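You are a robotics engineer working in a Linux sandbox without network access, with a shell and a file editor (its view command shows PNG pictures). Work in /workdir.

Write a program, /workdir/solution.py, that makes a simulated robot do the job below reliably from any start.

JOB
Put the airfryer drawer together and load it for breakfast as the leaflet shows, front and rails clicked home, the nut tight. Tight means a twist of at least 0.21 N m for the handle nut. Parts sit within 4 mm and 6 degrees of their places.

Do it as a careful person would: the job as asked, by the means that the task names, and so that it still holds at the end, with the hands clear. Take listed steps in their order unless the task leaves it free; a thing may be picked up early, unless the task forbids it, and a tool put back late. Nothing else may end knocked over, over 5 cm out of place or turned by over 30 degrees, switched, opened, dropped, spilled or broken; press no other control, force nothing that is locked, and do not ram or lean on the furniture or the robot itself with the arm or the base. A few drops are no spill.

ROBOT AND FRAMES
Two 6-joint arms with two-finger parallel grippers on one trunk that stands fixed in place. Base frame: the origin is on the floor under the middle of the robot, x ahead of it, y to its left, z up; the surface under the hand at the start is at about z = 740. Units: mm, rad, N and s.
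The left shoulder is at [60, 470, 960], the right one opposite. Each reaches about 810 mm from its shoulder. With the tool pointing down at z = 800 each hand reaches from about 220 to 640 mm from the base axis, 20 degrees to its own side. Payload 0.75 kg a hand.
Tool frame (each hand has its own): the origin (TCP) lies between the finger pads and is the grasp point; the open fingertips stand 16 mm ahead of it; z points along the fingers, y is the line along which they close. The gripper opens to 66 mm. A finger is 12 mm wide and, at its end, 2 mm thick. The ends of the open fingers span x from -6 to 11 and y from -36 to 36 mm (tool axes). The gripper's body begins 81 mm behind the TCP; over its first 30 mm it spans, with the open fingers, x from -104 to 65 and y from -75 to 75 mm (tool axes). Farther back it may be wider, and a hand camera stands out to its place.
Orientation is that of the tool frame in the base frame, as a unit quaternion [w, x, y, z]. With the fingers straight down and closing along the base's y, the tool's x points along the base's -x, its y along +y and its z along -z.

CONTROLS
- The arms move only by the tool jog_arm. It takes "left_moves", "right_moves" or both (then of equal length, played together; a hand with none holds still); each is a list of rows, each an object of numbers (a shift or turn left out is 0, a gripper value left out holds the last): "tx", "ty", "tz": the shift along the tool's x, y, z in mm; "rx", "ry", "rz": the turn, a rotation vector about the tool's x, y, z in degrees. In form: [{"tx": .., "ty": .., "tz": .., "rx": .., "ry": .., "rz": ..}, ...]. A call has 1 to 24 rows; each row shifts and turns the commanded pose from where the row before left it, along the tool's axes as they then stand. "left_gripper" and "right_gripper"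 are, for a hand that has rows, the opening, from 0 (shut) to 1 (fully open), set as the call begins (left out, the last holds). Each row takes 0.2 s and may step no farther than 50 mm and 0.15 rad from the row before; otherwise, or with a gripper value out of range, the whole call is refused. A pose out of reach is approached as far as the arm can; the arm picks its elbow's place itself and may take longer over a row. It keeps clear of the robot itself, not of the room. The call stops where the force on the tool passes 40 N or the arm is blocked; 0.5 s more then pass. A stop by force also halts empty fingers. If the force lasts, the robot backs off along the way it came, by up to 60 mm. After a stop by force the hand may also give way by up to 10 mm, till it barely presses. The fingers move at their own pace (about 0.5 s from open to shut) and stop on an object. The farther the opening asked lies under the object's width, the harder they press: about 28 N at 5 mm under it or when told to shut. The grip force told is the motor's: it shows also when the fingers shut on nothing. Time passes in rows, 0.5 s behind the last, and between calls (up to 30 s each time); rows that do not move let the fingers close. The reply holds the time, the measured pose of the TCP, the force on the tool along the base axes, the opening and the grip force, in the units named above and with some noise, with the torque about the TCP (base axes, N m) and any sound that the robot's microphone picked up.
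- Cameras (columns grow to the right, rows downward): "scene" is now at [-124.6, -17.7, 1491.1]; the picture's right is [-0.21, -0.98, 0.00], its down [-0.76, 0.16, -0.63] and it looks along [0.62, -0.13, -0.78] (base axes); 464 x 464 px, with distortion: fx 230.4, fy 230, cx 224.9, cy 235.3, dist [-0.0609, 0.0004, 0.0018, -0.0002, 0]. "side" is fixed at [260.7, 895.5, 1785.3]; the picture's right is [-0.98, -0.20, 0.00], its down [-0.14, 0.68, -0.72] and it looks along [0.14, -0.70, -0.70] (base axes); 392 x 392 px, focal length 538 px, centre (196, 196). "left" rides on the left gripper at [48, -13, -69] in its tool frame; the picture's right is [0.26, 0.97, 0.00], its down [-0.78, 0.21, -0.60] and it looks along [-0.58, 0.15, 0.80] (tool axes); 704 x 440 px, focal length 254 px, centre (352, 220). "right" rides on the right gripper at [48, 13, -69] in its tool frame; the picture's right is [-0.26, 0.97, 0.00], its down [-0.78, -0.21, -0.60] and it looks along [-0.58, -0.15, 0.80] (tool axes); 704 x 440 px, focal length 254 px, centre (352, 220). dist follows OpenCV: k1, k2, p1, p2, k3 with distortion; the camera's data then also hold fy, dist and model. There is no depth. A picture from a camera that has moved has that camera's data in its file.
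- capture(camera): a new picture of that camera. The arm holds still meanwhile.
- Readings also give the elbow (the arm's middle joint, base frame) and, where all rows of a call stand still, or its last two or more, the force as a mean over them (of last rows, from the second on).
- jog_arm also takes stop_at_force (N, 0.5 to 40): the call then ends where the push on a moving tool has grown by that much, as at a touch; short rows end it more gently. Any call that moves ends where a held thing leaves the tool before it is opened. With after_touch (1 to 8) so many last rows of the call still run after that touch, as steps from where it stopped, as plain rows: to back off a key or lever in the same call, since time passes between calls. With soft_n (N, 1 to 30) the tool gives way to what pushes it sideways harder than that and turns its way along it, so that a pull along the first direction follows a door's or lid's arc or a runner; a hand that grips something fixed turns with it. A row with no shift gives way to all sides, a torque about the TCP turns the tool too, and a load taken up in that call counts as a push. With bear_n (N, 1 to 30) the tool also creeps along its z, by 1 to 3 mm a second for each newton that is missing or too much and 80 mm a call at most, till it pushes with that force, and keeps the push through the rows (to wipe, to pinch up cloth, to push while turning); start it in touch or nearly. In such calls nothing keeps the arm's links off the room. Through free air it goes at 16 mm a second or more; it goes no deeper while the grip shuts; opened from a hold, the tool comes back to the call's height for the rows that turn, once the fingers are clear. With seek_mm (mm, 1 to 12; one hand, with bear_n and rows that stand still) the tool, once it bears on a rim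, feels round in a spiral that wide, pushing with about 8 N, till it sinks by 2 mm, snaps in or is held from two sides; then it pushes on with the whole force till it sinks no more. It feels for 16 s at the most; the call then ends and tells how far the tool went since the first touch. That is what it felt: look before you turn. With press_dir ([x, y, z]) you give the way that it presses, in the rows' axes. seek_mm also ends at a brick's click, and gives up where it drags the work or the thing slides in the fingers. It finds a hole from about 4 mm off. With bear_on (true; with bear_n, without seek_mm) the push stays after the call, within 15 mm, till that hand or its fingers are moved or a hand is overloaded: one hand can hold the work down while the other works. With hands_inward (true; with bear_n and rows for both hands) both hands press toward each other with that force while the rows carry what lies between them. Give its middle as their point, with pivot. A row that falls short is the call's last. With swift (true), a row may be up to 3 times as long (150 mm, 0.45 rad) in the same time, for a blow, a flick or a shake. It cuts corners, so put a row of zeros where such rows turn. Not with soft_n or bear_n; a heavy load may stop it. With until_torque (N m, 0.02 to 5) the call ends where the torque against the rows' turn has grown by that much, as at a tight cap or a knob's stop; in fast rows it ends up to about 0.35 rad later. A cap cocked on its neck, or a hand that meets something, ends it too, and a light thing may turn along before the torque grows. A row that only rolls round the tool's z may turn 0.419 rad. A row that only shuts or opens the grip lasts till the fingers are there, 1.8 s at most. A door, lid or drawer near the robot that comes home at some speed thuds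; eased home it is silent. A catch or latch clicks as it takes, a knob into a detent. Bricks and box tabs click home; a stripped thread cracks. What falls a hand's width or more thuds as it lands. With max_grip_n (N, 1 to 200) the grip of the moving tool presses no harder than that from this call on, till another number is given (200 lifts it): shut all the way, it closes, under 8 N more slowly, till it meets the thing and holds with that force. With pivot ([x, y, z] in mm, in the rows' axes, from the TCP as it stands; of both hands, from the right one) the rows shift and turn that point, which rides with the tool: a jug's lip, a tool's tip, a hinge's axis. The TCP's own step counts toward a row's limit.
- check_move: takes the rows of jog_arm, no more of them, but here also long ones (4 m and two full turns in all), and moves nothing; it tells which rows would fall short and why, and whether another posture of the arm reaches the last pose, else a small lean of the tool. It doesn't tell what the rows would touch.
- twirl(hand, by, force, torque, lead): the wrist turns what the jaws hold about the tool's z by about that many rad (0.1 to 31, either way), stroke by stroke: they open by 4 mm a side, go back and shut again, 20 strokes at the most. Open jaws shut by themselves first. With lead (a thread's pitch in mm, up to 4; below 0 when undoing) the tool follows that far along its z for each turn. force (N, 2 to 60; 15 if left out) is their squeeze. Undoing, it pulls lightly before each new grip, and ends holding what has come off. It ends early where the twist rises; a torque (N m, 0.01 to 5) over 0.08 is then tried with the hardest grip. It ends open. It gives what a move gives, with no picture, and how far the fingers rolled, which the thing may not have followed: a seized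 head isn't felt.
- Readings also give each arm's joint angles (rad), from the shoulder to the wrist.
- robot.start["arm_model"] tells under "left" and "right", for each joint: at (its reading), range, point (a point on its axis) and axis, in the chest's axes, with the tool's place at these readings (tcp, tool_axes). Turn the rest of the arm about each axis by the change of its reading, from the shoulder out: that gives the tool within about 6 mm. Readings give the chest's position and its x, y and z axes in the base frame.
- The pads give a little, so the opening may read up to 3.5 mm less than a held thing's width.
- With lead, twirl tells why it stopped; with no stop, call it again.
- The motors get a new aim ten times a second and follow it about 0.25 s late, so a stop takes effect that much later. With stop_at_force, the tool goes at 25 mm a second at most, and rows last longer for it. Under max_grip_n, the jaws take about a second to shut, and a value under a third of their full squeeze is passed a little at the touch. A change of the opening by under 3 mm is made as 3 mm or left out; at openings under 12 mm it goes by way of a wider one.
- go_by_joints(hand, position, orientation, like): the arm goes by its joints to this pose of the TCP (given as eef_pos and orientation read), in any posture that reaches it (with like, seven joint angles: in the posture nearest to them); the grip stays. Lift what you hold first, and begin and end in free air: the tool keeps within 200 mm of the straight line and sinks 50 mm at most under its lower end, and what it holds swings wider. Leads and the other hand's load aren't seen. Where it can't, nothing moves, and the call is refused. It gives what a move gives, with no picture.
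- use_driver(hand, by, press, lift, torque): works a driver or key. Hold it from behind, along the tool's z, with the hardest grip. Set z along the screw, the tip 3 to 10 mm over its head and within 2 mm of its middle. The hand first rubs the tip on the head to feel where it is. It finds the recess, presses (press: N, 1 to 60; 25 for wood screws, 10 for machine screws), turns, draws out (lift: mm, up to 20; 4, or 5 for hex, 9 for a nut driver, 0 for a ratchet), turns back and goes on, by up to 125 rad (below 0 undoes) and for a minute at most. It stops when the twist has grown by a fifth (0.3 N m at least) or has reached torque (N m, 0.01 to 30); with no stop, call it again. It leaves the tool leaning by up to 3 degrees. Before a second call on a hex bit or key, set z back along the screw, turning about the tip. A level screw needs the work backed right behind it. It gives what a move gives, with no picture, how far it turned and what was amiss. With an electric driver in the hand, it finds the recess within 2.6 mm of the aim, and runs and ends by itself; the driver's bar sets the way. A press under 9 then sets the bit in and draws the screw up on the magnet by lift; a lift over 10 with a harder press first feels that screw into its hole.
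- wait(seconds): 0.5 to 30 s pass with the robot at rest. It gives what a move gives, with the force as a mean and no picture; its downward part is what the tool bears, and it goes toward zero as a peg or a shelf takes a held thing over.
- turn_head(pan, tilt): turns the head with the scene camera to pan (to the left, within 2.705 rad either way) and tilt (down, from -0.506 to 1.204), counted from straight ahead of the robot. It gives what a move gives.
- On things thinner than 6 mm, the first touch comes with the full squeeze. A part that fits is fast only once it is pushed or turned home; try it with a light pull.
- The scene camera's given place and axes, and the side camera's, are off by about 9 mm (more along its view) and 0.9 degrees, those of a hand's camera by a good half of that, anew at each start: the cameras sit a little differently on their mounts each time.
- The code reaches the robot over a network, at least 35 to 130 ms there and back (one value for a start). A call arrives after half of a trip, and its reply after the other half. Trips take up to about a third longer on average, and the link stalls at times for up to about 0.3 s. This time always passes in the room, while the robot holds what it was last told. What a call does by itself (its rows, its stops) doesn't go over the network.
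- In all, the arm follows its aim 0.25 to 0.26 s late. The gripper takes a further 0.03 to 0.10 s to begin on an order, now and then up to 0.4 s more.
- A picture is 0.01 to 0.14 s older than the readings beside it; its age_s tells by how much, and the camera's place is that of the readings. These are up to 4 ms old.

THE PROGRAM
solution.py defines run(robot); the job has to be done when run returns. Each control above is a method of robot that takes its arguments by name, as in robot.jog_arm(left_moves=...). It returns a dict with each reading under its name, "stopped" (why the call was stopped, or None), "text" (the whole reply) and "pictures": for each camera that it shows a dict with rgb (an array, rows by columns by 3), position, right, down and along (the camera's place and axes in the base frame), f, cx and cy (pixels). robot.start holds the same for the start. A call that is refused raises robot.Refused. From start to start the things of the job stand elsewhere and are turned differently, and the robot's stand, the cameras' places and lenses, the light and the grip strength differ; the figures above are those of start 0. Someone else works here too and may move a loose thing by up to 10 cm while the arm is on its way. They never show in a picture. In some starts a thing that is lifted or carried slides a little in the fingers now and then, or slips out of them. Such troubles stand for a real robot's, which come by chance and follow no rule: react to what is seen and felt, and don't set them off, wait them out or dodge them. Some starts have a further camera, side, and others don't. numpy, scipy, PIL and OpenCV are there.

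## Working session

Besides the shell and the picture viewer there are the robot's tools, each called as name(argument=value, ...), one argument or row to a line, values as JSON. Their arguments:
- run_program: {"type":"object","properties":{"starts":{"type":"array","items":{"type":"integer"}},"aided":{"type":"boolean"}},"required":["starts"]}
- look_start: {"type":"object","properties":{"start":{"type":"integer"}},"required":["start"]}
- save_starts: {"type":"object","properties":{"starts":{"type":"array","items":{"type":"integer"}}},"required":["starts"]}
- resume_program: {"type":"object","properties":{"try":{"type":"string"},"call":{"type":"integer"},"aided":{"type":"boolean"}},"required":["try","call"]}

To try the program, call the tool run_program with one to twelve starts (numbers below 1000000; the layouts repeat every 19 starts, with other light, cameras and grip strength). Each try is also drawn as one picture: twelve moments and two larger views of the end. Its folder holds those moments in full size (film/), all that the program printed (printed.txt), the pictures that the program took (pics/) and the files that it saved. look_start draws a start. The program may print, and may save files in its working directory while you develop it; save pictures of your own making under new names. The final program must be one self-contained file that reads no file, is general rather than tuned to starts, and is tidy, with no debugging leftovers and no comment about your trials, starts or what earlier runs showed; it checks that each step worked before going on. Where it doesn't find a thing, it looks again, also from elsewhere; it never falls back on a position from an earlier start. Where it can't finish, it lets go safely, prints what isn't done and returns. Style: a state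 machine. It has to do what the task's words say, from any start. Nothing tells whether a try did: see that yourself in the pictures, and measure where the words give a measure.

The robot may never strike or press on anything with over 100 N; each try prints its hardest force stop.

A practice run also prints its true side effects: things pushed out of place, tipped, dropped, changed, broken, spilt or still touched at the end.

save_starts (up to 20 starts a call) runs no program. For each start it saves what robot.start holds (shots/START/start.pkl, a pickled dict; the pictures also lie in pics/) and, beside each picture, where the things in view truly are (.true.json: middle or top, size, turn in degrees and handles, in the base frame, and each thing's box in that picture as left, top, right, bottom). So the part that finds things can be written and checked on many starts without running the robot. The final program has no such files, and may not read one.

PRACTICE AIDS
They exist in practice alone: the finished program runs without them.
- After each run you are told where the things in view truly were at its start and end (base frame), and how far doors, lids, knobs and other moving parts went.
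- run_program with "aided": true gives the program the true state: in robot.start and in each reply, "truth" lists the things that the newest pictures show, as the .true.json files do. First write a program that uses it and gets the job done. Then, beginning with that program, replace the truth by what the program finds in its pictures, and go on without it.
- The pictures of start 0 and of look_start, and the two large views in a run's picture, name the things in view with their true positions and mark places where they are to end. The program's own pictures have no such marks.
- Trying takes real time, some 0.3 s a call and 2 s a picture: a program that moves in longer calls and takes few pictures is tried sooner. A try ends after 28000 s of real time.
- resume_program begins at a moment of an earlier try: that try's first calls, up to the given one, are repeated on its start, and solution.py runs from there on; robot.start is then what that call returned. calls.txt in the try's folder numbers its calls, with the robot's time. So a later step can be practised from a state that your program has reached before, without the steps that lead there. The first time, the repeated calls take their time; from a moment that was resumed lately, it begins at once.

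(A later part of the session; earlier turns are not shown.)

```bash
cd /workdir; cat src/c_parts.py src/d_arm.py
```

```text
# ---------------------------------------------------------------- the parts, each with its origin at its foot

TABLE_TOP, BOARD_TOP = 740., 748.
BOARD_HALF = np.array([450., 165.])
RACK_MIDDLE, RACK_HALF, RACK_RISE = np.array([345., -4.]), np.array([83., 40.]), 4.


def pan_shape():
    s = Shape(4.).outline(np.vstack([round_rectangle(95 - k, 80 - k, 11.5 - k, z)
                                     for k, z in ((7, 0), (2.1, 2.1), (0, 7), (0, 77.6))]), tone=-1)
    for k in (1, -1):
        s.block(box(-86.5, 86.5, k * 79.5, k * 77.5, 3, 77.6)).block(box(k * 94.5, k * 92.5, -71.5, 71.5, 3, 77.6))
        s.solid(box(105.5, 109.5, k * 28.2, k * 51.8, 9.8, 35.4))
        for j in (1, -1):
            s.block([(j * x, k * y, z) for x, y in ((94.5, 71.5), (91.5, 76.5), (86.5, 79.5), (86.5, 77.5), (92.5, 71.5))
                     for z in (3, 77.6)])
            s.block(box(j * 81.2, j * 84.6, k * 77, k * 80, 77.6, 83))
    return s.block(box(-92.5, 92.5, -77.5, 77.5, 2, 3)).solid(box(93, 118, -62, 62, 0, 9.8), tone=-1).done()


def front_shape():
    s = Shape(4.).solid(box(-9.8, 9.8, -85, 85, 0, 84), tone=-1).solid(box(9, 37.5, -13.5, 13.5, 22.5, 44), tone=-1)
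    s.solid(lathe((2.8, 44), (2.8, 74), x=26.4, n=12), crease=0)
    return s.mark([(10, y, z) for y, z in ((-80, 72), (80, 72), (80, 79), (-80, 79))], (1, 0, 0), tone=1).done()


def handle_shape():
    shaft = np.vstack([round_rectangle(12.2 - k, 8.9 - k, 5 - k, x, n=4)[:, [2, 0, 1]] + [0, 0, 8.9]
                       for x, k in ((20, 0), (81, 0), (84.5, 1.5), (86, 4.7))])
    s = Shape(3.).solid(box(-14, 20.7, -14, 14, 0, 17.8), tone=-1).solid(shaft, tone=-1, crease=0)
    s.mark(ring(3.7, 17.8, n=12), tone=-1).mark(ring(3.7, 0, n=12), -UP, tone=-1)
    return s.mark(rectangle(30.7, 78.7, -8, 8, 18), tone=-1).done()


def nut_shape():
    s = Shape(3.).solid(lathe((14.7, 0), (14.7, 14.7)))
    return s.mark(ring(3.2, 14.7, n=12), tone=-1).mark(ring(3.2, 0, n=12), -UP, tone=-1).done()


def plate_shape():
    s = Shape(4.).solid(box(-88, 88, -73, 73, 12, 15)).solid(box(-3.9, 3.9, -14.6, 14.6, 15, 50), tone=-1)
    for i, j in itertools.product((1, -1), repeat=2):
        s.mark(ring(21.7, 15, 45 * i, 36 * j)).block(box(78 * i, 82 * i, 63 * j, 67 * j, 0, 12))
    return s.done()


def mould_shape():
    return Shape(3.).solid(lathe((18.8, 0), (19, 22))).solid(lathe((19, 22), (24.1, 40))).done()


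def rail_shape():
    s = Shape(3.).solid(box(-80, 80, -5.5, 5.5, 0, 16))
    for a, b in zip((None, -60, -20, 20, 60), (-60, -20, 20, 60, None)):
        side = [(-80, 16), (-80, 26)] if a is None else [(a + 3, 16), (a + 3, 21), (a + 7, 26)]
        side += [(80, 16), (80, 26)] if b is None else [(b - 3, 16), (b - 3, 21), (b - 7, 26)]
        s.solid([(x, y, z) for x, z in side for y in (-1.9, 1.9)])
    return s.done()


def spit_shape():
    """Unlike the other parts, a spit has its origin on its axis, which is y."""
    def along_y(*steps, n):
        return lathe(*steps, n=n)[:, [0, 2, 1]]
    s = Shape(4.).solid(along_y((5, -60), (9, -57.5), (11, -53), (11, 53), (9, 57.5), (5, 60), n=20), crease=0)
    return s.solid(along_y((1.7, -87), (1.7, 104), n=8)).solid(along_y((4, -103.5), (4, -87), n=12), tone=-1).done()


def board_shape():
    """The board, with its origin on its top, and the two bars of the rack for the spits."""
    s = Shape(10.).solid(box(-450, 450, -165, 165, -8, 0), crease=0)
    return s.block(box(262, 428, -84, -74, 0, 23)).block(box(262, 428, 66, 76, 0, 23)).done()


def finger_shape(k):
    """The finger on the side k of the tool's y, with the grip shut."""
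    def section(z, x0, x1, inner, outer):
        return [(x, k * y, z) for x in (x0, x1) for y in (inner, outer)]
    s = Shape().block(section(16, -3.4, 6.4, 0, 1.8) + section(-28, -19, 15.3, 4.3, 21))
    s.block(section(-28, -19, 15.3, 4.3, 21) + section(-40, -24, 21, 5, 32) + section(-81, -32, 24, 7, 42))
    return s.done()


def wrist_shape():
    s = Shape(10.).block(box(-104, 65, -75, 75, -111, -81)).block(box(-50, 50, -55, 55, -230, -111))
    return s.block(box(32, 66, -30, 30, -85, -62)).done()


FINGERS = {k: finger_shape(k) for k in (1, -1)}
WRIST = wrist_shape()
FOREARM_SHAPE = Shape(25.).block(box(-38, 38, -38, 38, -30, 320)).done()


def hand_bodies(T, width):
    return [(FINGERS[k], T @ pose((0, k * width / 2, 0))) for k in (1, -1)] + [(WRIST, T)]


# Straight edges of a finger as its camera sees them: two ends, and the way from the dark side to the light one.
FINGER_EDGES = np.array([[(6.4, .05, 16), (-3.4, .05, 16), (0, 0, 1)],
                         [(-4.02, .21, 14), (-19.67, 4.48, -30), (-1, 0, 0)],
                         [(6.86, 2.66, 14), (14.69, 19.72, -25), (1, 0, 0)],
                         [(.78, 2.21, -5), (6.51, 4.86, -33), (1, 0, 0)],
                         [(-1.05, 2.24, -5), (-9.85, 4.59, -30), (-1, 0, 0)]])


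class Kind:
    """What is known beforehand of a kind of part.

    spots are points inside it, which have its colour in any picture; rests are the turns in which it can lie on a
    top, each with the period of its look about the vertical (0 where it is round)."""

    def __init__(self, name, shape, spots=(), rests=(), middle=None):
        self.name, self.shape, self.spots = name, shape, np.array(spots, float).reshape(-1, 3)
        self.middle = shape.centre if middle is None else np.array(middle, float)
        self.rests = []
        for R, period in rests:
            foot = R @ self.middle * [1, 1, 0] + UP * (shape.all @ R[2]).min()
            self.rests.append((pose(-foot, R), period * DEG))
        period = self.rests[0][1] if rests else 2 * np.pi
        self.twins = [pose(R=rz(a)) for a in np.arange(0, 6.28, period or np.pi / 12)]
        self.passable = name in ('front', 'handle', 'rail', 'spit')

    def alike(self, A, B, within=3.):
        """Whether two poses put the part in about the same place."""
        ends = self.shape.centre + np.eye(3) * self.shape.radius / 3
        return min(np.linalg.norm(apply(A @ twin, ends) - apply(B, ends), axis=1).max() for twin in self.twins) < within


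UPRIGHT = np.eye(3)
KINDS = {kind.name: kind for kind in (
    Kind('board', board_shape()),
    Kind('pan', pan_shape(), [(x, y, 30) for x in (-70, 0, 70) for y in (-55, 0, 55)], [(UPRIGHT, 360)], (0, 0, 30)),
    Kind('front', front_shape(), [(0, y, z) for y in (-65, 0, 65) for z in (15, 55)],
                  [(UPRIGHT, 360), (ry(-90 * DEG), 360)], (0, 0, 42)),
    Kind('handle', handle_shape(), [(x, 0, 9) for x in (12, 25, 45, 65, 78)], [(UPRIGHT, 360)]),
    Kind('nut', nut_shape(), [(x, y, 9) for x in (-7, 7) for y in (-7, 7)], [(UPRIGHT, 0)]),
    Kind('plate', plate_shape(), [(0, y, z) for y in (-7, 7) for z in (28, 40)], [(UPRIGHT, 180)]),
    Kind('mould', mould_shape(), [(x, y, z) for x, y, z in ((0, 0, 8), (12, 0, 30), (-12, 0, 30), (0, 12, 30), (0, -12, 30))],
                  [(UPRIGHT, 0)]),
    Kind('rail', rail_shape(), [(x, 0, 9) for x in (-70, -35, 0, 35, 70)], [(UPRIGHT, 180), (rx(90 * DEG), 360)]),
    Kind('spit', spit_shape(), [(0, y, 0) for y in (-48, -24, 0, 24, 48)], [(UPRIGHT, 360)]))}
# ---------------------------------------------------------------- an arm: kinematics and friction

UPPER_ARM, FOREARM, HAND = np.array([59.55, 0., 300.]), 300., 199.8
UPPER, CROOK, REACH = np.linalg.norm(UPPER_ARM), np.arctan2(UPPER_ARM[0], UPPER_ARM[2]), 598.
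JOINT_LOW = np.array([-3., -1.75, .1, -2.6, .12, -3.])
JOINT_HIGH = np.array([3., 1.18, 3.05, 2.6, 2.15, 3.])
DOWN = np.diag([-1., 1., -1.])
OPEN = 66.


class Trouble(Exception):
    """A step didn't go as planned."""


class Arm:
    """One arm, in the terms of its own readings. Its moves allow for the sag and the friction of its joints."""

    def __init__(self, rig, side):
        self.rig, self.side = rig, side
        self.sign = 1 if side == 'right' else -1
        self.shoulder = np.array([60., -470. * self.sign, 960.])
        self.q, self.width, self.aim, self.bias, self.in_step = None, OPEN, None, np.zeros(6), False

    def chain(self, q):
        """The tool's pose, and the axis of each joint with a point on it."""
        R0 = rz(q[0])
        R1 = R0 @ ry(q[1])
        R2 = R1 @ ry(q[2])
        R3 = R2 @ rz(q[3])
        R4 = R3 @ ry(q[4])
        elbow = self.shoulder + R1 @ UPPER_ARM
        wrist = elbow + R2[:, 2] * FOREARM
        return (pose(wrist + R4[:, 2] * HAND, R4 @ rz(q[5])),
                np.array([UP, R0[:, 1], R0[:, 1], R2[:, 2], R3[:, 1], R4[:, 2]]),
                np.array([self.shoulder, self.shoulder, elbow, wrist, wrist, wrist]))

    def forward(self, q):
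        return self.chain(q)[0]

    def forearm(self, T):
        q = self.solve(T)
        return pose(self.shoulder + rz(q[0]) @ ry(q[1]) @ UPPER_ARM, rz(q[0]) @ ry(q[1] + q[2]))

    def stretch(self, T):
        """How far the wrist is from the shoulder with the tool at T, which may be many poses."""
        return np.linalg.norm(T[..., :3, 3] - T[..., :3, 2] * HAND - self.shoulder, axis=-1)

    def solve(self, T, near=None):
        """The joint angles that put the tool at T; the rolls may pass their limits to stay near the given angles."""
        x, y, z = np.moveaxis(T[..., :3, 3] - T[..., :3, 2] * HAND - self.shoulder, -1, 0)
        bend = np.arccos(np.clip((x * x + y * y + z * z - UPPER ** 2 - FOREARM ** 2) / (2 * UPPER * FOREARM), -1, 1))
        q0, q2 = np.arctan2(y, x), bend + CROOK
        q1 = np.arctan2(np.hypot(x, y), z) - CROOK - np.arctan2(FOREARM * np.sin(bend), UPPER + FOREARM * np.cos(bend))
        c0, s0, c, s = (f(a)[..., None] for a in (q0, q1 + q2) for f in (np.cos, np.sin))
        out, aside, up = c0 * T[..., 0, :3] + s0 * T[..., 1, :3], c0 * T[..., 1, :3] - s0 * T[..., 0, :3], T[..., 2, :3]
        under, along = c * out - s * up, s * out + c * up
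        q = np.stack([q0, q1, q2, np.arctan2(aside[..., 2], under[..., 2]), np.arccos(np.clip(along[..., 2], -1, 1)),
                      np.arctan2(along[..., 1], -along[..., 0])], -1)
        return q if near is None else near + wrap(q - near)

    @staticmethod
    def span(q):
        """How far the wrist is from the shoulder at these joint angles."""
        return np.sqrt(UPPER ** 2 + FOREARM ** 2 + 2 * UPPER * FOREARM * np.cos(np.maximum(q[..., 2] - CROOK, 0)))

    def reaches(self, T, q, spare=0.):
        return max(self.stretch(T) - 4, self.span(q)) < REACH - spare and np.all(q > JOINT_LOW) and np.all(q < JOINT_HIGH)

    def read(self, reply):
        self.see(pose(reply[self.side + '_eef_pos'], from_quaternion(reply[self.side + '_orientation'])))
        self.width = reply[self.side + '_grip_width']
        self.force = np.array(reply[self.side + '_wrist_force'])

    def see(self, T):
        self.q = self.solve(T)

    def slack(self, q):
        """How far each joint's aim lies from it in the middle of its friction, and the half width of that."""
        upper, fore, hand = np.sin(q[1] + .196), np.sin(q[1] + q[2]), np.hypot(*self.forward(q)[:2, 2])
        shoulder, elbow = 21.5 * upper + 6.5 * fore + 3.3 * hand, 9 * fore + 4 * hand
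        return (np.array([0, -shoulder, -elbow, 0, -3, 0]) / 1000,
                np.array([4.5, 4.6 + .38 * abs(shoulder), 6, 2.3, 1.2, 4.5]) / 1000)

    def rows_to(self, aims):
        """The rows that take the command through these joint angles."""
        rows = []
        for aim in aims:
            whole = between(self.forward(self.aim), self.forward(aim))
            n = int(max(np.linalg.norm(whole[:3]) / 45, np.linalg.norm(whole[3:]) / .14)) + 1
            for q in np.linspace(self.aim, aim, n + 1)[1:]:
                step = inv(self.forward(self.aim)) @ self.forward(q)
                values = np.r_[step[:3, 3], rotvec(step[:3, :3]) / DEG]
                rows.append(dict(zip(('tx', 'ty', 'tz', 'rx', 'ry', 'rz'), map(float, values))))
                self.aim = q
        return rows

    def jog(self, rows, **how):
        """Plays rows; tells why they were stopped, if they were."""
        for k in range(0, len(rows), 24):
            stopped = self.rig.call('jog_arm', **{self.side + '_moves': rows[k:k + 24]}, **how)['stopped']
            if stopped:
                self.lose_step()
                return stopped
        return None

    def follow(self, path, settle=False, **how):
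        """Goes through the joint angles of path. With settle, the joints end in the middle of their friction."""
        lean, last, aims = np.zeros(6), self.q, []
        for q in path:
            lean = np.clip(lean + (q - last) / .002, -1, 1)
            sag, band = self.slack(q)
            aims.append(q + sag + self.bias + band * lean)
            last = q
        if settle:
            aims += [aims[-1], aims[-1], aims[-1] - band * lean * [1, 1, 1, 0, 0, 0]]
        start = self.q
        stopped = self.jog(self.rows_to(aims), **how)
        if not stopped:
            moved = np.abs(self.q - start) > .002
            self.bias += np.where(moved, .6, .3) * np.clip(path[-1] - self.q, -.03, .03) * [1, 1, 1, .5, .5, .5]
        return stopped

    def lose_step(self):
        """A stop leaves the command at the measured pose."""
        self.aim, self.in_step = self.q, False

    def fall_in_step(self, q=None):
        """Gives the arm an absolute command, in free air."""
        q = self.q if q is None else q
        aim = q + self.slack(q)[0]
        T = self.forward(aim)
        like = np.insert(aim * [self.sign, 1, 1, self.sign, 1, self.sign], 2, 0)
        self.rig.call('go_by_joints', hand=self.side, position=T[:3, 3].tolist(),
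                      orientation=to_quaternion(T[:3, :3]), like=like.tolist())
        self.aim, self.bias, self.in_step = aim, np.zeros(6), True

    def bear(self, force, way, rows=6, **how):
        """Lets the tool creep along a way in its own axes until it presses with force."""
        self.jog([{'tz': 0}] * rows, bear_n=force, press_dir=way.tolist(), **how)
        self.lose_step()

    def grip(self, width, squeeze=200.):
        self.jog([{'tz': 0}], **{self.side + '_gripper': float(np.clip(width / OPEN, 0, 1)), 'max_grip_n': squeeze})


class Rig:
    """The robot: both arms, and what its microphone has heard."""

    def __init__(self, robot):
        self.robot, self.heard = robot, ''
        self.arms = {side: Arm(self, side) for side in ('left', 'right')}
        for arm in self.arms.values():
            arm.read(robot.start)
            arm.lose_step()

    def call(self, control, **arguments):
        try:
            reply = getattr(self.robot, control)(**arguments)
        except self.robot.Refused as refusal:
            raise Trouble(f'{control} was refused: {refusal}')
        for arm in self.arms.values():
            if arm.side + '_eef_pos' in reply:
                arm.read(reply)
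        self.heard += str(reply.get('heard') or '')
        return reply
```

```bash
cd /workdir; cat src/e_world.py src/f_sight.py
```

```text
# ---------------------------------------------------------------- what is known: one Kalman filter over arms, cameras and parts

CENTRE = np.array([450., 0., 800.])


def spread(shift, turn):
    """Standard deviations of a nudge: mm and degrees, each as one number or three."""
    return np.r_[np.broadcast_to(shift, 3), np.broadcast_to(turn, 3) * DEG]


def hinged(sigma, lever):
    """The errors of a pose whose origin lies at lever from the point about which it may have turned."""
    return np.block([[np.eye(3), -skew(lever)], [np.zeros((3, 3)), np.eye(3)]]) * sigma


def twist(origin, R=np.eye(3)):
    """Turns a nudge about origin, along the axes R, into the same motion about CENTRE along the base's axes."""
    return np.block([[R, skew(origin - CENTRE) @ R], [np.zeros((3, 3)), R]])


class Filter:
    """The errors of all frames as one vector, and its covariance."""

    def __init__(self):
        self.x, self.P = np.zeros(0), np.zeros((0, 0))

    def claim(self, sigma):
        n = len(self.x)
        self.x, self.P = np.pad(self.x, (0, len(sigma))), np.pad(self.P, (0, len(sigma)))
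        block = slice(n, len(self.x))
        self.reset(block, sigma)
        return block

    def reset(self, block, sigma):
        self.x[block] = self.P[block] = self.P[:, block] = 0
        self.loosen(block, sigma)

    def loosen(self, block, sigma):
        """sigma holds standard deviations, or is a matrix with one independent error in each column."""
        self.P[block, block] += sigma @ sigma.T if np.ndim(sigma) == 2 else np.diag(np.square(sigma))

    def fade(self, block, keep, sigma):
        self.x[block] *= keep
        self.P[block] *= keep
        self.P[:, block] *= keep
        self.loosen(block, sigma * np.sqrt(1 - keep ** 2))


class Frame:
    """A pose that is fixed, within some error, in its parent's frame or else in the room."""

    def __init__(self, known, T, sigma, parent=None):
        self.known, self.block = known, known.claim(sigma)
        self.nominal, self.parent = T, parent

    def put(self, T, sigma, parent=None):
        self.nominal, self.parent = T, parent
        self.known.reset(self.block, sigma)

    def loosen(self, sigma):
        self.known.loosen(self.block, sigma)

    @property
    def local(self):
        return nudge(self.nominal, self.known.x[self.block])

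    @property
    def T(self):
        return self.parent.T @ self.local if self.parent else self.local

    def rides_on(self, other):
        return self.parent is other or (isinstance(self.parent, Frame) and self.parent.rides_on(other))

    @property
    def carried(self):
        return isinstance(self.parent, Hand) or (self.parent is not None and self.parent.carried)

    def motion(self):
        """How the frame moves about CENTRE with each entry of the filter's vector."""
        G = self.parent.motion() if self.parent else np.zeros((6, len(self.known.x)))
        G[:, self.block] += twist(self.T[:3, 3], self.parent.T[:3, :3] if self.parent else np.eye(3))
        return G


class Camera(Frame):
    white = np.full(3, 150.)


class Hand:
    """Where an arm's tool truly is: its joints have offsets and give under their load, and a rest changes as it moves."""

    DRIFT = spread(2.2, .45)

    def __init__(self, known, arm):
        self.known, self.arm, self.last, self.held, self.parent = known, arm, arm.q, None, None
        self.offset = known.claim(np.array([1.2, 1.5, 1.5, 2.2, 2.2, 2.8]) * DEG)
        self.give = known.claim(np.array([.02, .5, .4, .3, .4, .2]) * DEG)
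        self.drift = known.claim(self.DRIFT)
        right, down = [-.256 * arm.sign, .9667, 0], [-.7757, -.2054 * arm.sign, -.5967]
        self.mount = pose((47.8, 12.6 * arm.sign, -69.3), square_up(np.c_[right, down, np.cross(right, down)]))
        self.camera = Camera(known, self.mount, spread(5., .4), self)

    def load(self, q):
        """Each joint's load by the arm's weight, about 1 at the most."""
        T, axes, points = self.arm.chain(q)
        weight = apply(T, (-5, 0, -100))
        return np.sum(np.cross(weight - points, -UP) * axes, 1) / [500, 500, 400, 100, 100, 10]

    def error(self, q):
        return self.known.x[self.offset] + self.known.x[self.give] * self.load(q)

    def pose_at(self, q):
        return nudge(self.arm.forward(q + self.error(q)), self.known.x[self.drift])

    def joints_for(self, T, near=None):
        """The readings at which the tool is truly at T."""
        q = self.arm.solve(nudge(T, -self.known.x[self.drift]), near)
        return q - self.error(q)

    @property
    def T(self):
        return self.pose_at(self.arm.q)

    def motion(self):
        T, axes, points = self.arm.chain(self.arm.q)
        G = np.zeros((6, len(self.known.x)))
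        G[:, self.offset] = np.c_[np.cross(axes, CENTRE - points), axes].T
        G[:, self.give] = G[:, self.offset] * self.load(self.arm.q)
        G[:, self.drift] = twist(T[:3, 3])
        return G

    def catch_up(self, unsure=0.):
        """Forgets some of the changing error, by how far the joints have gone and by what else has happened."""
        gone = np.linalg.norm((self.arm.q - self.last) * [1, 1, 1, 1, 1, .5])
        self.known.fade(self.drift, np.exp(-gone ** 2 / 2 - gone / 12 - unsure - .003), self.DRIFT)
        self.last = self.arm.q

    def bodies(self, T=None, width=None):
        """The shapes of the hand and their poses."""
        T, width = self.T if T is None else T, self.arm.width if width is None else width
        return hand_bodies(T, width) + [(FOREARM_SHAPE, self.arm.forearm(T))]


class Thing(Frame):
    """A part, or the board."""

    def __init__(self, known, kind, colour):
        super().__init__(known, np.eye(4), np.zeros(6))
        self.kind, self.colour, self.shape, self.found = KINDS[kind], colour, KINDS[kind].shape, False
        self.name, self.best = f'{colour} {kind}' if kind == 'mould' else kind, None
        self.seat, self.seated, self.detours = None, False, 0

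    @property
    def middle(self):
        return apply(self.T, self.kind.middle)

    def put(self, T, sigma, parent=None):
        super().put(T, sigma, parent)
        self.found = True


class Seat:
    """Where a part belongs on its base, and how far above that place it first meets the base.

    Some parts are pushed home with a force, while the hand feels about for the way in."""

    def __init__(self, base, place, entry, push=0., clicks=False):
        self.base, self.local, self.entry, self.push, self.clicks = base, pose(place), entry, push, clicks
        self.costs = None

    @property
    def T(self):
        return self.base.T @ self.local

    def on(self, pan_pose):
        return (self.base.seat.on(pan_pose) if self.base.seat else pan_pose) @ self.local
# ---------------------------------------------------------------- pictures and the edges in them

BINS = 16

# Colours by their brightness and the logarithms of red over green and green over blue, all beside the board's white.
COLOURS = {'dark': lambda light, red, yellow: (light < .58) & (np.hypot(red, yellow) < .2),
           'black': lambda light, red, yellow: (light < .33) & (np.hypot(red, yellow) < .25),
           'slate': lambda light, red, yellow: (light < .95) & (np.hypot(red + .03, yellow + .06) < .1),
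           'grey': lambda light, red, yellow: np.hypot(red + .02, yellow + .03) < .13,
           'red': lambda light, red, yellow: (red > .6) & (yellow < .33),
           'pink': lambda light, red, yellow: (red > .3) & (red < .65) & (yellow > -.02) & (yellow < .25),
           'orange': lambda light, red, yellow: (red > .4) & (yellow > .42),
           'teal': lambda light, red, yellow: red < -.45}


class Picture:
    def __init__(self, data, camera):
        self.camera, self.rgb = camera, np.asarray(data['rgb'])
        self.smooth = cv2.GaussianBlur(self.rgb.astype(np.float32), (0, 0), .6)
        self.size = np.array(self.rgb.shape[1::-1])
        self.focal = np.array([data['f'], data.get('fy', data['f'])])
        self.middle = np.array([data['cx'], data['cy']]) - .5
        self.bend = data.get('dist')
        grey = self.smooth.mean(2)
        self.grain = max(1.2, 4 * float(np.median(np.abs(grey[1:] - grey[:-1]))))
        self.blind, self._gaps, self._masks = None, None, {}

    def project(self, X):
        """Pixels of points in the camera's frame."""
        xy = X[..., :2] / np.maximum(X[..., 2:], 1.)
        if self.bend is not None:
            k1, k2, p1, p2 = self.bend[:4]
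            x, y = np.clip(xy[..., 0], -1.6, 1.6), np.clip(xy[..., 1], -1.6, 1.6)
            r2 = x * x + y * y
            k = 1 + r2 * (k1 + r2 * k2)
            xy = np.stack([x * k + 2 * p1 * x * y + p2 * (r2 + 2 * x * x), y * k + 2 * p2 * x * y + p1 * (r2 + 2 * y * y)], -1)
        return xy * self.focal + self.middle

    def within(self, uv, border=3):
        return np.all((uv > border) & (uv < self.size - 1 - border), -1)

    def colour_at(self, uv):
        uv = np.clip(np.round(uv).astype(int), 0, self.size - 1)
        return self.smooth[uv[..., 1], uv[..., 0]]

    def free(self, uv):
        """Whether pixels lie in the picture and outside its blind spots."""
        if self.blind is None:
            return self.within(uv)
        pixel = np.clip(uv + .5, 0, self.size - 1).astype(int)
        return self.within(uv) & ~self.blind[pixel[..., 1], pixel[..., 0]]

    def shows(self, colour, uv, slack=0):
        """Whether there is a colour at pixels, or within slack of them."""
        if (colour, slack) not in self._masks:
            rgb = (self.smooth + 2) / self.camera.white
            mask = COLOURS[colour](rgb.mean(2), np.log(rgb[..., 0] / rgb[..., 1]), np.log(rgb[..., 1] / rgb[..., 2]))
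            if colour == 'grey':
                mask &= self.gaps.min(0) < 9
            self._masks[colour, slack] = cv2.dilate(mask.astype(np.uint8), np.ones((2 * slack + 1,) * 2)) > 0
        pixel = np.clip(uv + .5, 0, self.size - 1).astype(int)
        return self._masks[colour, slack][pixel[..., 1], pixel[..., 0]]

    def edges_across(self, uv, normal, tone, reach):
        """For each pixel, the places along its normal where an edge crosses, and how clear each is."""
        s = np.arange(-reach - 1, reach + 1.01, .5)
        profile = 0
        for aside in (-1.5, 0, 1.5):
            p = ((uv + aside * normal[:, ::-1] * [-1, 1])[:, None] + s[:, None] * normal[:, None]).astype(np.float32)
            profile = profile + cv2.remap(self.smooth, p, None, cv2.INTER_LINEAR, borderMode=cv2.BORDER_REPLICATE) / 3
        step = profile[:, 2:] - profile[:, :-2]
        light = step.mean(2)
        hue = np.linalg.norm(step - light[..., None], axis=2)
        g = np.hypot(np.where(light * tone[:, None] > 0, .3 * light, light), .8 * hue)
        before, here, after = g[:, :-2], g[:, 1:-1], g[:, 2:]
        place = s[2:-2] + .5 * np.clip(.5 * (before - after) / np.minimum(before - 2 * here + after, -1e-6), -.5, .5)
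        contrast = here / (self.grain + .04 * profile[:, 2:-2].mean(2))
        return place, ((here > before) & (here >= after)) * contrast ** 2 / (1 + contrast ** 2)

    @property
    def gaps(self):
        """Each pixel's distance to the next edge: by the way to its light side, then by its direction alone."""
        if self._gaps is None:
            dx, dy = (cv2.Sobel(self.smooth, cv2.CV_32F, *way, scale=.125) for way in ((1, 0), (0, 1)))
            best = np.argmax(dx * dx + dy * dy, 2)[..., None]
            scale = 100 / (self.grain + .04 * self.smooth.mean(2))
            dx, dy = (np.take_along_axis(d, best, 2)[..., 0] * scale for d in (dx, dy))
            edge = cv2.Canny(*(np.clip(d, -3e4, 3e4).astype(np.int16) for d in (dx, dy)), 90, 140, L2gradient=True) > 0
            turn = np.arctan2(dy, dx) * BINS / (2 * np.pi)
            gaps = [cv2.distanceTransform((~(edge & (np.abs(wrap(turn - b, BINS)) < .9))).astype(np.uint8), cv2.DIST_L2, 3)
                    for b in range(BINS)]
            self._gaps = np.minimum(gaps + [np.minimum(gaps[b], gaps[b - BINS // 2]) for b in range(BINS)], 60)
        return self._gaps

    def match(self, edges, poses, blur):
        """How well edges lie on the picture's own, for each of many poses of their frame in the camera's."""
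        scores = []
        for T in np.array_split(poses.astype(np.float32), len(poses) // 2000 + 1):
            turn = T[:, :3, :3].transpose(0, 2, 1)
            X = edges.point.astype(np.float32) @ turn + T[:, None, :3, 3]
            across = np.cross(X, edges.along.astype(np.float32) @ turn)
            across *= np.sign(np.sum(across * (edges.out.astype(np.float32) @ turn), -1, keepdims=True))
            way = np.round(np.arctan2(across[..., 1], across[..., 0]) * BINS / (2 * np.pi)).astype(int)
            layer = np.where(edges.tone == 0, BINS + way % BINS, (way + (edges.tone > 0) * (BINS // 2)) % BINS)
            uv = self.project(X)
            pixel = np.clip(uv + .5, 0, self.size - 1).astype(int)
            near = np.exp(-.5 * np.square(self.gaps[layer, pixel[..., 1], pixel[..., 0]] / blur))
            scores.append(np.where(self.free(uv), near, .35) @ edges.weight / edges.weight.sum())
        return np.concatenate(scores)


class Edges:
    """Samples of edges in some frame: each one's point, direction, way out of the part, tone and weight."""

    def __init__(self, point, along, out, tone, weight):
        self.point, self.along, self.out, self.tone, self.weight = point, along, out, tone, weight

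    def __len__(self):
        return len(self.point)

    def pick(self, chosen):
        return Edges(self.point[chosen], self.along[chosen], self.out[chosen], self.tone[chosen], self.weight[chosen])

    def thinned(self, most):
        """At most so many samples of equal weight."""
        total = np.cumsum(self.weight)
        if len(self) <= most:
            return self
        few = self.pick(np.searchsorted(total, (np.arange(most) + .5) / most * total[-1]))
        few.weight = np.full(most, total[-1] / most)
        return few

    def moved(self, T):
        return Edges(apply(T, self.point), self.along @ T[:3, :3].T, self.out @ T[:3, :3].T, self.tone, self.weight)

    @staticmethod
    def joined(many):
        return Edges(*(np.concatenate([getattr(e, key) for e in many]) for key in ('point', 'along', 'out', 'tone', 'weight')))


def edges_of(shape, eye, focal):
    """The edges that a shape shows to an eye in its frame, weighted by their length in pixels."""
    view = eye - shape.point
    first, second = np.sum(unit(view) * shape.n1, 1), np.sum(unit(view) * shape.n2, 1)
    mark = shape.sharp < 0
    crease = (first > 0) & (second > 0) & (shape.sharp > 0)
    pixels = focal * shape.length * np.linalg.norm(np.cross(unit(view), shape.along), axis=1) / np.linalg.norm(view, axis=1)
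    edges = Edges(shape.point, shape.along, shape.n1 * ~mark[:, None] + shape.n2, np.where(crease, 0, shape.tone),
                  np.where(crease, shape.sharp, 1) * shape.weight * np.minimum(pixels, 8) / 8)
    edges = edges.pick(np.where(mark, first > .15, crease | (first * second < 0)))
    return edges.pick(~shape.hides(eye, edges.point))


def finger_edges(width, eye):
    """The edges of both fingers in the tool's frame, but for the inner ones of a finger that turns its face away."""
    rows = []
    for k in (1, -1):
        for n, (a, b, out) in enumerate(FINGER_EDGES):
            if n == 2 or k * eye[1] < width / 2 - 8:
                for t in np.linspace(.04, .96, 5 if n == 0 else 14):
                    rows.append(np.r_[(a + (b - a) * t + [0, width / 2, 0]) * [1, k, 1], unit(b - a) * [1, k, 1], out])
    rows = np.array(rows)
    return Edges(rows[:, :3], rows[:, 3:6], rows[:, 6:], np.full(len(rows), -1), np.ones(len(rows)))


class Trace:
    """The edges of one frame in one picture, as the filter now has them, and the picture's edges beside them."""

    def __init__(self, picture, frame, edges, reach=0):
        C, room = picture.camera.T, edges.moved(frame.T)
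        X = apply(inv(C), room.point)
        uv = picture.project(X)
        along = unit(picture.project(X + .1 * room.along @ C[:3, :3]) - uv)
        normal = along[:, ::-1] * [-1, 1]
        normal *= np.sign(np.sum(normal * (picture.project(X + .1 * room.out @ C[:3, :3]) - uv), 1) + 1e-12)[:, None]
        slope = picture.focal[0] / X[:, 2:] * np.c_[normal, -np.sum(normal * X[:, :2], 1) / X[:, 2]] @ C[:3, :3].T
        self.J, self.weight, self.uv = np.c_[slope, np.cross(room.point - CENTRE, slope)], edges.weight, uv
        self.G = frame.motion() - picture.camera.motion()
        if reach:
            self.place, self.clear = picture.edges_across(uv, normal, edges.tone, reach)

    def doubt(self, P):
        """By how many pixels the edges may be off."""
        return np.sqrt(np.average(np.sum(self.J @ (self.G @ P @ self.G.T) * self.J, 1), weights=self.weight))

    def pull(self, shift, blur):
        """Where the picture's edges draw each sample from the given shift, and how surely."""
        off = self.place - shift[:, None]
        near = self.clear * np.exp(-.5 * np.square(off / blur))
        total = near.sum(1)
        return shift + (near * off).sum(1) / (total + 1e-9), total / (total + .15)


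def fit(known, picture, edges, start=None, doubt=None):
    """Updates the filter so that the edges of some frames lie on the picture's; tells what share of each does."""
    prior, frames = known.x.copy(), list(edges)
    if start is not None:
        known.x = start.copy()
    blurs = np.array([np.clip(doubt or Trace(picture, f, edges[f]).doubt(known.P), 1.2, 7) for f in frames])
    while True:
        traces = [Trace(picture, f, edges[f], int(2.5 * b + 1.5)) for f, b in zip(frames, blurs)]
        G = np.vstack([t.G for t in traces])
        cross = known.P @ G.T
        S, linear, shift = G @ cross, G @ (known.x - prior), np.zeros(len(G))
        for _ in range(4):
            H, b, support = np.zeros((len(G), len(G))), np.zeros(len(G)), {}
            for k, (frame, trace, blur) in enumerate(zip(frames, traces, blurs)):
                own = slice(6 * k, 6 * k + 6)
                target, sure = trace.pull(trace.J @ shift[own], blur)
                support[frame] = float(np.average(sure, weights=trace.weight))
                weight = sure * trace.weight / blur ** 2 / (1 + trace.weight.sum() / 150)
                H[own, own], b[own] = trace.J.T @ (trace.J * weight[:, None]), trace.J.T @ (weight * target)
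            gain = np.linalg.inv(np.eye(len(G)) + H @ S)
            change = cross @ (gain @ (b + H @ linear))
            shift = G @ change - linear
        known.x = prior + change
        if blurs.max() <= .8:
            P = known.P - cross @ gain @ H @ cross.T
            known.P = (P + P.T) / 2
            return support
        blurs = np.maximum(blurs * .72, .8)
```

```bash
cd /workdir; cat src/g_world.py src/h_find.py
```

```text
# ---------------------------------------------------------------- the world: hands, parts, and looking at them

AIM_PIXEL = np.array([0., -.38, 1.])


class World:
    def __init__(self, robot):
        self.rig, self.known, self.rng = Rig(robot), Filter(), np.random.default_rng(0)
        self.hands = {side: Hand(self.known, arm) for side, arm in self.rig.arms.items()}
        self.scene_camera = None
        self.board, self.pan, self.front, self.handle, self.nut, self.plate = (Thing(self.known, *what) for what in (
            ('board', 'grey'), ('pan', 'dark'), ('front', 'dark'), ('handle', 'slate'), ('nut', 'red'), ('plate', 'black')))
        self.moulds = [Thing(self.known, 'mould', colour) for colour in ('teal', 'teal', 'orange', 'orange')]
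        self.rails = [Thing(self.known, 'rail', 'grey') for _ in range(2)]
        self.spits = [Thing(self.known, 'spit', 'pink') for _ in range(4)]
        self.parts = [self.pan, self.front, self.plate, self.nut, *self.moulds, *self.spits, self.handle, *self.rails]
        self.leaflet = [self.front, self.handle, self.nut, self.plate, *self.moulds, *self.rails, *self.spits]
        self.front.seat = Seat(self.pan, (107.5, 0, 10), 25.4, push=15., clicks=True)
        self.handle.seat = Seat(self.front, (26.4, 0, 45), 30., push=6.)
        self.nut.seat = Seat(self.front, (26.4, 0, 69.5), 6., push=6.)
        self.plate.seat = Seat(self.pan, (0, 0, 3), 68.)
        for mould, (x, y) in zip(self.moulds, ((-45, 36), (45, -36), (45, 36), (-45, -36))):
            mould.seat = Seat(self.plate, (x, y, 0), 15.)
        for rail, y in zip(self.rails, (78.5, -78.5)):
            rail.seat = Seat(self.pan, (0, y, 65.6), 17.4, push=20., clicks=True)
        for spit, x in zip(self.spits, (-60, -20, 20, 60)):
            spit.seat = Seat(self.pan, (x, 0, 83.3), 10.)
        self.nut_tight = False

    @property
    def things(self):
        return [thing for thing in [self.board] + self.parts if thing.found]

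    def other(self, hand):
        return self.hands['left' if hand.arm.side == 'right' else 'right']

    # room

    def obstacles(self, but=(), hands=None):
        """Shapes and poses of all that is known, but for some things or hands and what rides on them."""
        bodies = [(thing.shape, thing.T) for thing in self.things if not any(thing is one or thing.rides_on(one) for one in but)]
        return bodies + [body for hand in (self.hands.values() if hands is None else hands) if hand not in but for body in hand.bodies()]

    def room(self, bodies, obstacles, enough=30., need=-np.inf):
        """How far bodies keep from obstacles, the table and what stands behind the board."""
        corners = np.vstack([apply(T, shape.all) for shape, T in bodies])
        least = min(enough, corners[:, 2].min() - TABLE_TOP)
        if self.board.found:
            behind = apply(inv(self.board.T), corners)
            least = min(least, np.min(BOARD_HALF[1] + 95 + .3 * behind[:, 2] - behind[:, 1]))
        return least_gap(bodies, obstacles, least, need)

    def clear(self, bodies, obstacles, need):
        return self.room(bodies, obstacles, need, need) >= need

    # pictures

    def take(self, hand=None):
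        """A picture from a hand's camera, or from the head's."""
        name = hand.arm.side if hand else 'scene'
        data = self.rig.call('capture', camera=name)['pictures'][name]
        C = pose(data['position'], square_up(np.c_[data['right'], data['down'], data['along']]))
        if hand:
            hand.arm.see(C @ inv(hand.mount))
        elif self.scene_camera is None:
            self.scene_camera = Camera(self.known, C, spread(9., .8))
        for each in self.hands.values():
            each.catch_up()
        camera = hand.camera if hand else self.scene_camera
        camera.picture = Picture(data, camera)
        return camera.picture

    def in_view(self, picture, thing):
        """The edges of a thing that a picture should show."""
        C, T = picture.camera.T, thing.T
        edges = edges_of(thing.shape, apply(inv(T), C[:3, 3]), picture.focal[0])
        X = apply(inv(C) @ T, edges.point)
        edges = edges.pick((X[:, 2] > 25) & picture.within(picture.project(X)))
        blinds = [(other.shape, other.T, -.25) for other in self.things if other is not thing]
        for hand in self.hands.values():
            blinds += [(shape, B, 1.) for shape, B in hand.bodies()[:2 if picture.camera is hand.camera else 4]]
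        for shape, B, margin in blinds:
            if len(edges):
                edges = edges.pick(~shape.hides(apply(inv(B), C[:3, 3]), apply(inv(B) @ T, edges.point), margin))
        return edges.thinned(260) if len(edges) else edges

    def views(self, hand, target, distance, heights=(90, 75, 60), rolls=range(0, 360, 20)):
        """Poses of the tool from which its camera has target clear of the fingers, with their joint angles."""
        aim = unit(hand.camera.local[:3, :3] @ AIM_PIXEL)
        side = unit(np.cross(aim, UP))
        for height in heights:
            for bearing in range(0, 360, 30) if height < 90 else (0,):
                out = rz(bearing * DEG) @ ry(-height * DEG)[:, 0]
                level = rz(bearing * DEG)[:, 1]
                R0 = np.c_[-out, level, np.cross(-out, level)] @ np.c_[aim, side, np.cross(aim, side)].T
                for roll in rolls:
                    R = rot(out * roll * DEG) @ R0
                    T = pose(target + out * distance - R @ hand.camera.local[:3, 3], R)
                    q = hand.joints_for(T)
                    if hand.arm.reaches(T, q, 8):
                        yield T, q, (height, bearing)
# ---------------------------------------------------------------- following and finding things in pictures

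FAIR, SURE = .58, .73


def nudged(poses, d):
    """Many poses, each with its own nudge."""
    out = np.array(np.broadcast_to(poses, (len(d), 4, 4)))
    out[:, :3, :3] = Rotation.from_rotvec(d[:, 3:]).as_matrix() @ out[:, :3, :3]
    out[:, :3, 3] += d[:, :3]
    return out


def distinct(points, scores, apart, most):
    """The indices of the best few that lie apart from each other; points has a row of numbers for each."""
    order, chosen = np.argsort(-scores), []
    while len(order) and len(chosen) < most:
        chosen.append(order[0])
        order = order[np.linalg.norm(points[order] - points[order[0]], axis=1) > apart]
    return np.array(chosen, int)


def best_fit(known, picture, edges, starts, doubt):
    """Fits from each of several starts, and keeps the fit with the most support."""
    before, results = (known.x, known.P), []
    for start in starts:
        known.x, known.P = before[0].copy(), before[1].copy()
        support = fit(known, picture, edges, start, doubt)
        results.append((sum(support[f] * edges[f].weight.sum() for f in edges), known.x, known.P, support))
    _, known.x, known.P, support = max(results, key=lambda result: result[0])
    return support


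def acquire(world, picture, edges):
    """Fits edges that may be far off, all by the same motion: many such motions are tried first."""
    known, C = world.known, picture.camera.T
    G = next(iter(edges)).motion() - picture.camera.motion()
    S = G @ known.P @ G.T + np.diag(spread(.01, .001) ** 2)
    root = np.linalg.cholesky(S)
    room = Edges.joined([e.moved(pose(-CENTRE) @ frame.T) for frame, e in edges.items()]).thinned(90)
    draws = world.rng.normal(size=(4000, 6)) * 1.2
    for blur, step in ((9, .45), (6, .3), (4, .2), (3, .12), (2, 0)):
        scores = picture.match(room, inv(C) @ nudged(pose(CENTRE), draws @ root.T), blur) - .004 * np.sum(draws ** 2, 1)
        best = draws[distinct(draws, scores, .8, 25 if step else 3)]
        draws = np.vstack([best, np.repeat(best, 60, 0) + world.rng.normal(size=(60 * len(best), 6)) * step])
    return best_fit(known, picture, edges, [known.x + known.P @ G.T @ np.linalg.solve(S, root @ d) for d in best], 2.5)


def track(world, picture):
    """Fits all that a picture should show, and tells the support for each such thing. If they don't fit well,
    it tries what comes of doubting the camera's place."""
    known, results = world.known, []
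    before = known.x.copy(), known.P.copy()
    for doubted in (False, True):
        if doubted:
            known.x, known.P = before
            known.loosen(picture.camera.parent.drift, spread(7., 1.5))
        seen = register(world, picture)
        loose = [sighting for thing, sighting in seen.items() if not thing.carried]
        evidence, amount = sum(each.evidence for each in loose), sum(each.amount for each in loose)
        results.append((evidence - doubted * (4 + .03 * amount), known.x, known.P, seen))
        if evidence >= .27 * amount or picture.camera.parent is None:
            break
    _, known.x, known.P, seen = max(results, key=lambda result: result[0])
    return seen


def register(world, picture):
    def in_view():
        edges = {thing: world.in_view(picture, thing) for thing in world.things}
        return {thing: e for thing, e in edges.items() if e.weight.sum() > 6}

    known, edges = world.known, in_view()
    loose = {thing: e for thing, e in edges.items() if not thing.carried}
    if not loose or min(Trace(picture, thing, e).doubt(known.P) for thing, e in loose.items()) < 3.5:
        return settle_on(known, picture, edges, None)
    before = known.x.copy(), known.P.copy()
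    acquire(world, picture, loose)
    start, edges = known.x, in_view()
    known.x, known.P = before
    return settle_on(known, picture, edges, 2., start)


def settle_on(known, picture, edges, doubt, start=None):
    """Fits edges, leaving out the things that get no support."""
    before, seen = (known.x.copy(), known.P.copy()), {}
    while edges:
        support = fit(known, picture, edges, start, doubt)
        seen.update({thing: Sighting(share, edges[thing].weight.sum()) for thing, share in support.items()})
        if min(support.values()) > .4:
            break
        known.x, known.P = before[0].copy(), before[1].copy()
        edges = {thing: e for thing, e in edges.items() if support[thing] > .4}
    return seen


class Sighting:
    """What share of a thing's edges a picture bore out, and how much edge there was to see."""

    def __init__(self, share, amount):
        self.share, self.amount, self.evidence = share, amount, (share - .45) * amount


def on_top(world, kind, rest, x, y, yaw):
    """The poses of a part that lies at these places: on the board, on the table, or across the board's edge."""
    n, B = len(x), world.board.T
    poses = nudged(rest, np.c_[np.zeros((n, 5)), yaw])
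    poses[:, :3, 3] = Rotation.from_rotvec(np.outer(yaw, UP)).apply(rest[:3, 3]) + np.c_[x, y, np.full(n, BOARD_TOP)]
    local = apply(inv(B), np.c_[x, y, np.full(n, BOARD_TOP)])[:, :2]
    axis = np.argmax(np.abs(local) - BOARD_HALF, 1)
    beyond = np.max(np.abs(local) - BOARD_HALF, 1)
    out = B[:3, axis].T * np.sign(local[np.arange(n), axis])[:, None]
    corners = apply(rest, kind.shape.all)
    foot = Rotation.from_rotvec(np.outer(-yaw, UP)).apply(out) @ corners[corners[:, 2] < 3].T
    step = BOARD_TOP - TABLE_TOP
    across = (beyond > 0) & (beyond + foot.min(1) < 0)
    tilt = np.where(across, np.arcsin(step / np.maximum(beyond + foot.max(1), 2 * step)), 0)
    hinge = np.c_[x, y, np.full(n, BOARD_TOP)] - out * beyond[:, None]
    turn = Rotation.from_rotvec(np.cross(UP, out) * tilt[:, None])
    poses[:, :3, :3], poses[:, :3, 3] = turn.as_matrix() @ poses[:, :3, :3], hinge + turn.apply(poses[:, :3, 3] - hinge)
    poses[:, 2, 3] -= step * ((beyond > 0) & ~across)
    if kind is KINDS['spit']:
        poses[:, 2, 3] += RACK_RISE * (np.abs(local - RACK_MIDDLE) < RACK_HALF).all(1)
    return poses


def resting_doubt(world, thing, T):
    """How unsure a part's pose is that was just seen or put there; near the board's edge it may be tilted."""
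    corners = apply(inv(world.board.T) @ T, thing.shape.all)
    beyond = np.max(np.abs(corners[:, :2]) - BOARD_HALF, 1)
    if beyond.min() < 8 and beyond.max() > -3:
        return spread((4, 4, 2), (*[min(8, 300 / thing.shape.radius)] * 2, 4))
    return spread((4, 4, .3), (.5, .5, 4))


def rate(picture, kind, poses, blur):
    """How well a part matches a picture in each of many poses."""
    seen_as = inv(picture.camera.T) @ poses
    eyes = -np.einsum('nji,nj->ni', seen_as[:, :3, :3], seen_as[:, :3, 3]) - kind.middle
    keys = np.round(np.c_[unit(eyes) * 3.5, 2 * np.log(np.linalg.norm(eyes, axis=1))]).astype(int)
    keys, group = np.unique(keys, axis=0, return_inverse=True)
    scores = np.zeros(len(poses))
    for k, key in enumerate(map(tuple, keys)):
        if key not in kind.shape.views:
            eye = kind.middle + unit(np.add(key[:3], .01)) * np.exp(key[3] / 2)
            kind.shape.views[key] = edges_of(kind.shape, eye, 100.).thinned(56)
        members = np.flatnonzero(group.ravel() == k)
        scores[members] = picture.match(kind.shape.views[key], seen_as[members], blur)
    return scores


def coloured(picture, thing, poses):
    """Whether most spots of a part are in plain view, and have its colour, in each of many poses."""
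    seen_as = inv(picture.camera.T) @ poses
    X = thing.kind.spots @ seen_as[:, :3, :3].transpose(0, 2, 1) + seen_as[:, None, :3, 3]
    uv = picture.project(X)
    free = picture.free(uv) & (X[..., 2] > 30)
    right = picture.shows(thing.colour, uv) & free
    return (free.mean(1) > .55) & (right.sum(1) >= .7 * free.sum(1))


def candidates(world, picture, thing, centre, radius):
    """The few poses within radius of centre in which a part matches a picture best."""
    kind, found = thing.kind, []
    scale = np.linalg.norm(picture.camera.T[:3, 3] - centre) / picture.focal[0]
    step = np.clip(kind.shape.radius / 8, 5, 12) * np.clip(scale, .7, 1.3)
    grid = np.mgrid[-radius:radius + 1:step, -radius:radius + 1:step].reshape(2, -1).T
    grid = grid[np.linalg.norm(grid, axis=1) <= radius] + centre[:2]
    for rest, period in kind.rests:
        turn = 1.2 * step / kind.shape.radius
        inside = np.c_[grid, np.full(len(grid), BOARD_TOP + apply(rest, kind.spots.mean(0))[2])]
        X = apply(inv(picture.camera.T), inside)
        near = grid[picture.free(picture.project(X)) & (X[:, 2] > 30) & picture.shows(thing.colour, picture.project(X), 3)]
        yaws = np.arange(0, max(period, 1e-3), turn)
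        draws = np.c_[np.repeat(near, len(yaws), 0), np.tile(yaws, len(near))]
        for shrink, most in ((.5, 30), (.3, 12), (.15, 6), (0, 3)):
            if not len(draws):
                break
            poses = on_top(world, kind, rest, *draws.T)
            right = coloured(picture, thing, poses)
            draws, poses = draws[right], poses[right]
            if not len(draws):
                break
            scores = rate(picture, kind, poses, max(1.3, 1.3 * shrink * step / scale))
            cycle = draws[:, 2] * 2 * np.pi / max(period, 1e-3) * (period > 0)
            best = distinct(np.c_[draws[:, :2], 30 * np.cos(cycle), 30 * np.sin(cycle)], scores, 1.5 * step, most)
            if not shrink:
                found += [(scores[k], poses[k]) for k in best]
            noise = world.rng.normal(size=(40 * len(best), 3)) * shrink * [step, step, turn * (period > 0)]
            draws = np.vstack([draws[best], np.repeat(draws[best], 40, 0) + noise])
    found.sort(key=lambda each: -each[0])
    return [T for score, T in found[:4] if score > max(.36, found[0][0] - .2)]


def try_poses(world, picture, thing, poses, least=FAIR, doubt=resting_doubt, parent=None, plain=.55):
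    """Fits a part from each of some poses, and keeps the best fit, if that is a good one."""
    known, others = world.known, [other for other in world.things if other not in (thing, world.board) and not other.rides_on(thing)]
    before, results = (known.x.copy(), known.P.copy(), thing.nominal, thing.parent, thing.found), []
    for T in poses:
        thing.put(T if parent is None else inv(parent.T) @ T, doubt(world, thing, T), parent)
        edges = world.in_view(picture, thing)
        whole = edges_of(thing.shape, apply(inv(T), picture.camera.T[:3, 3]), picture.focal[0]).weight.sum()
        if edges.weight.sum() > max(5, plain * whole):
            sighting = Sighting(fit(known, picture, {thing: edges}, doubt=2.5)[thing], edges.weight.sum())
            rivals = [other for other in others if parent is None and gap(thing.shape, thing.T, other.shape, other.T, 0) < -3]
            if sighting.share > least and all(other.best.share < min(SURE, sighting.share) for other in rivals):
                results.append((sighting, rivals, (known.x.copy(), known.P.copy(), thing.nominal, parent, True)))
        known.x, known.P = before[0].copy(), before[1].copy()
    sighting, rivals, state = max(results, key=lambda result: result[0].evidence, default=(None, [], before))
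    known.x, known.P, thing.nominal, thing.parent, thing.found = state
    thing.best = sighting or thing.best
    for other in rivals:
        other.found = False
    return sighting


def find(world, picture, thing, centre, radius, least=FAIR):
    """Searches a picture for a part that lies within radius of centre, and has at least so much support."""
    picture.blind = blind_spots(world, picture, thing)
    poses = candidates(world, picture, thing, centre, radius)
    picture.blind = None
    if thing.found and np.linalg.norm(thing.middle[:2] - centre[:2]) < radius:
        poses = [thing.T] + [T for T in poses if not thing.kind.alike(T, thing.T)]
    return try_poses(world, picture, thing, poses, least)


def blind_spots(world, picture, but):
    """The pixels that are taken by the hands and by known parts."""
    C, mask = picture.camera.T, np.zeros(picture.size[::-1], np.uint8)
    bodies = [(thing.shape, thing.T) for thing in world.parts
              if thing.found and thing is not but and (thing.parent or thing.best.share >= SURE or thing.kind is getattr(but, 'kind', None))]
    for hand in world.hands.values():
        bodies += hand.bodies()[:2 if picture.camera is hand.camera else 4]
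    for shape, T in bodies:
        for corners in shape.corners:
            X = apply(inv(C) @ T, corners)
            if X[:, 2].max() > 20:
                X[:, 2] = np.maximum(X[:, 2], 3)
                cv2.fillConvexPoly(mask, cv2.convexHull(np.clip(picture.project(X), -9e3, 9e3).astype(np.int32)), 1)
    return mask > 0


def take_white(world, picture):
    """Tells a picture the colour of the board in it."""
    grid = np.mgrid[-440:441:20, -155:156:20, 0:1].reshape(3, -1).T
    X = apply(inv(picture.camera.T) @ world.board.T, grid)
    picture.blind = blind_spots(world, picture, None)
    uv = picture.project(X)
    colours = picture.colour_at(uv[picture.free(uv) & (X[:, 2] > 30)])
    picture.blind = None
    if len(colours) > 15:
        picture.camera.white = np.median(colours[colours.min(1) >= np.median(colours.min(1))], 0)


def find_board(world, picture):
    """The board lies across the robot's view, with its rack on the right."""
    known, board = world.known, world.board
    x, y, yaw = (a.ravel() for a in np.mgrid[340:640:10, -340:300:14, -112:-67:2.5])
    poses = nudged(pose((0, 0, BOARD_TOP)), np.c_[x, y, np.zeros((len(x), 3)), yaw * DEG])
    edges = edges_of(board.shape, np.array([0, -600., 700.]), 100.).thinned(80)
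    scores = picture.match(edges, inv(picture.camera.T) @ poses, 3.)
    before, results = (known.x.copy(), known.P.copy()), []
    for k in distinct(np.c_[x, y, 7 * yaw], scores, 30, 6):
        board.put(poses[k], spread((30, 30, .1), (.03, .03, 3)))
        share = fit(known, picture, {board: world.in_view(picture, board)}, doubt=4.)[board]
        results.append((share, known.x, known.P, poses[k]))
        known.x, known.P = before[0].copy(), before[1].copy()
    share, known.x, known.P, board.nominal = max(results, key=lambda result: result[0])
    return share


def take_stock(world, picture, parts):
    """Checks loose parts against a picture, and searches it for those that are missing or in doubt."""
    seen = track(world, picture)
    take_white(world, picture)
    middle = world.board.T[:3, 3] if picture.camera.parent is None else np.r_[picture.camera.T[:2, 3], BOARD_TOP]
    for part in parts:
        if part in seen and seen[part].amount > .8 * part.best.amount:
            if not find(world, picture, part, part.middle, 25) and seen[part].share < .5:
                part.found = False
        if not part.found or part.best.share < SURE:
            find(world, picture, part, middle, 560, part.best.share + .06 if part.found else FAIR)
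```

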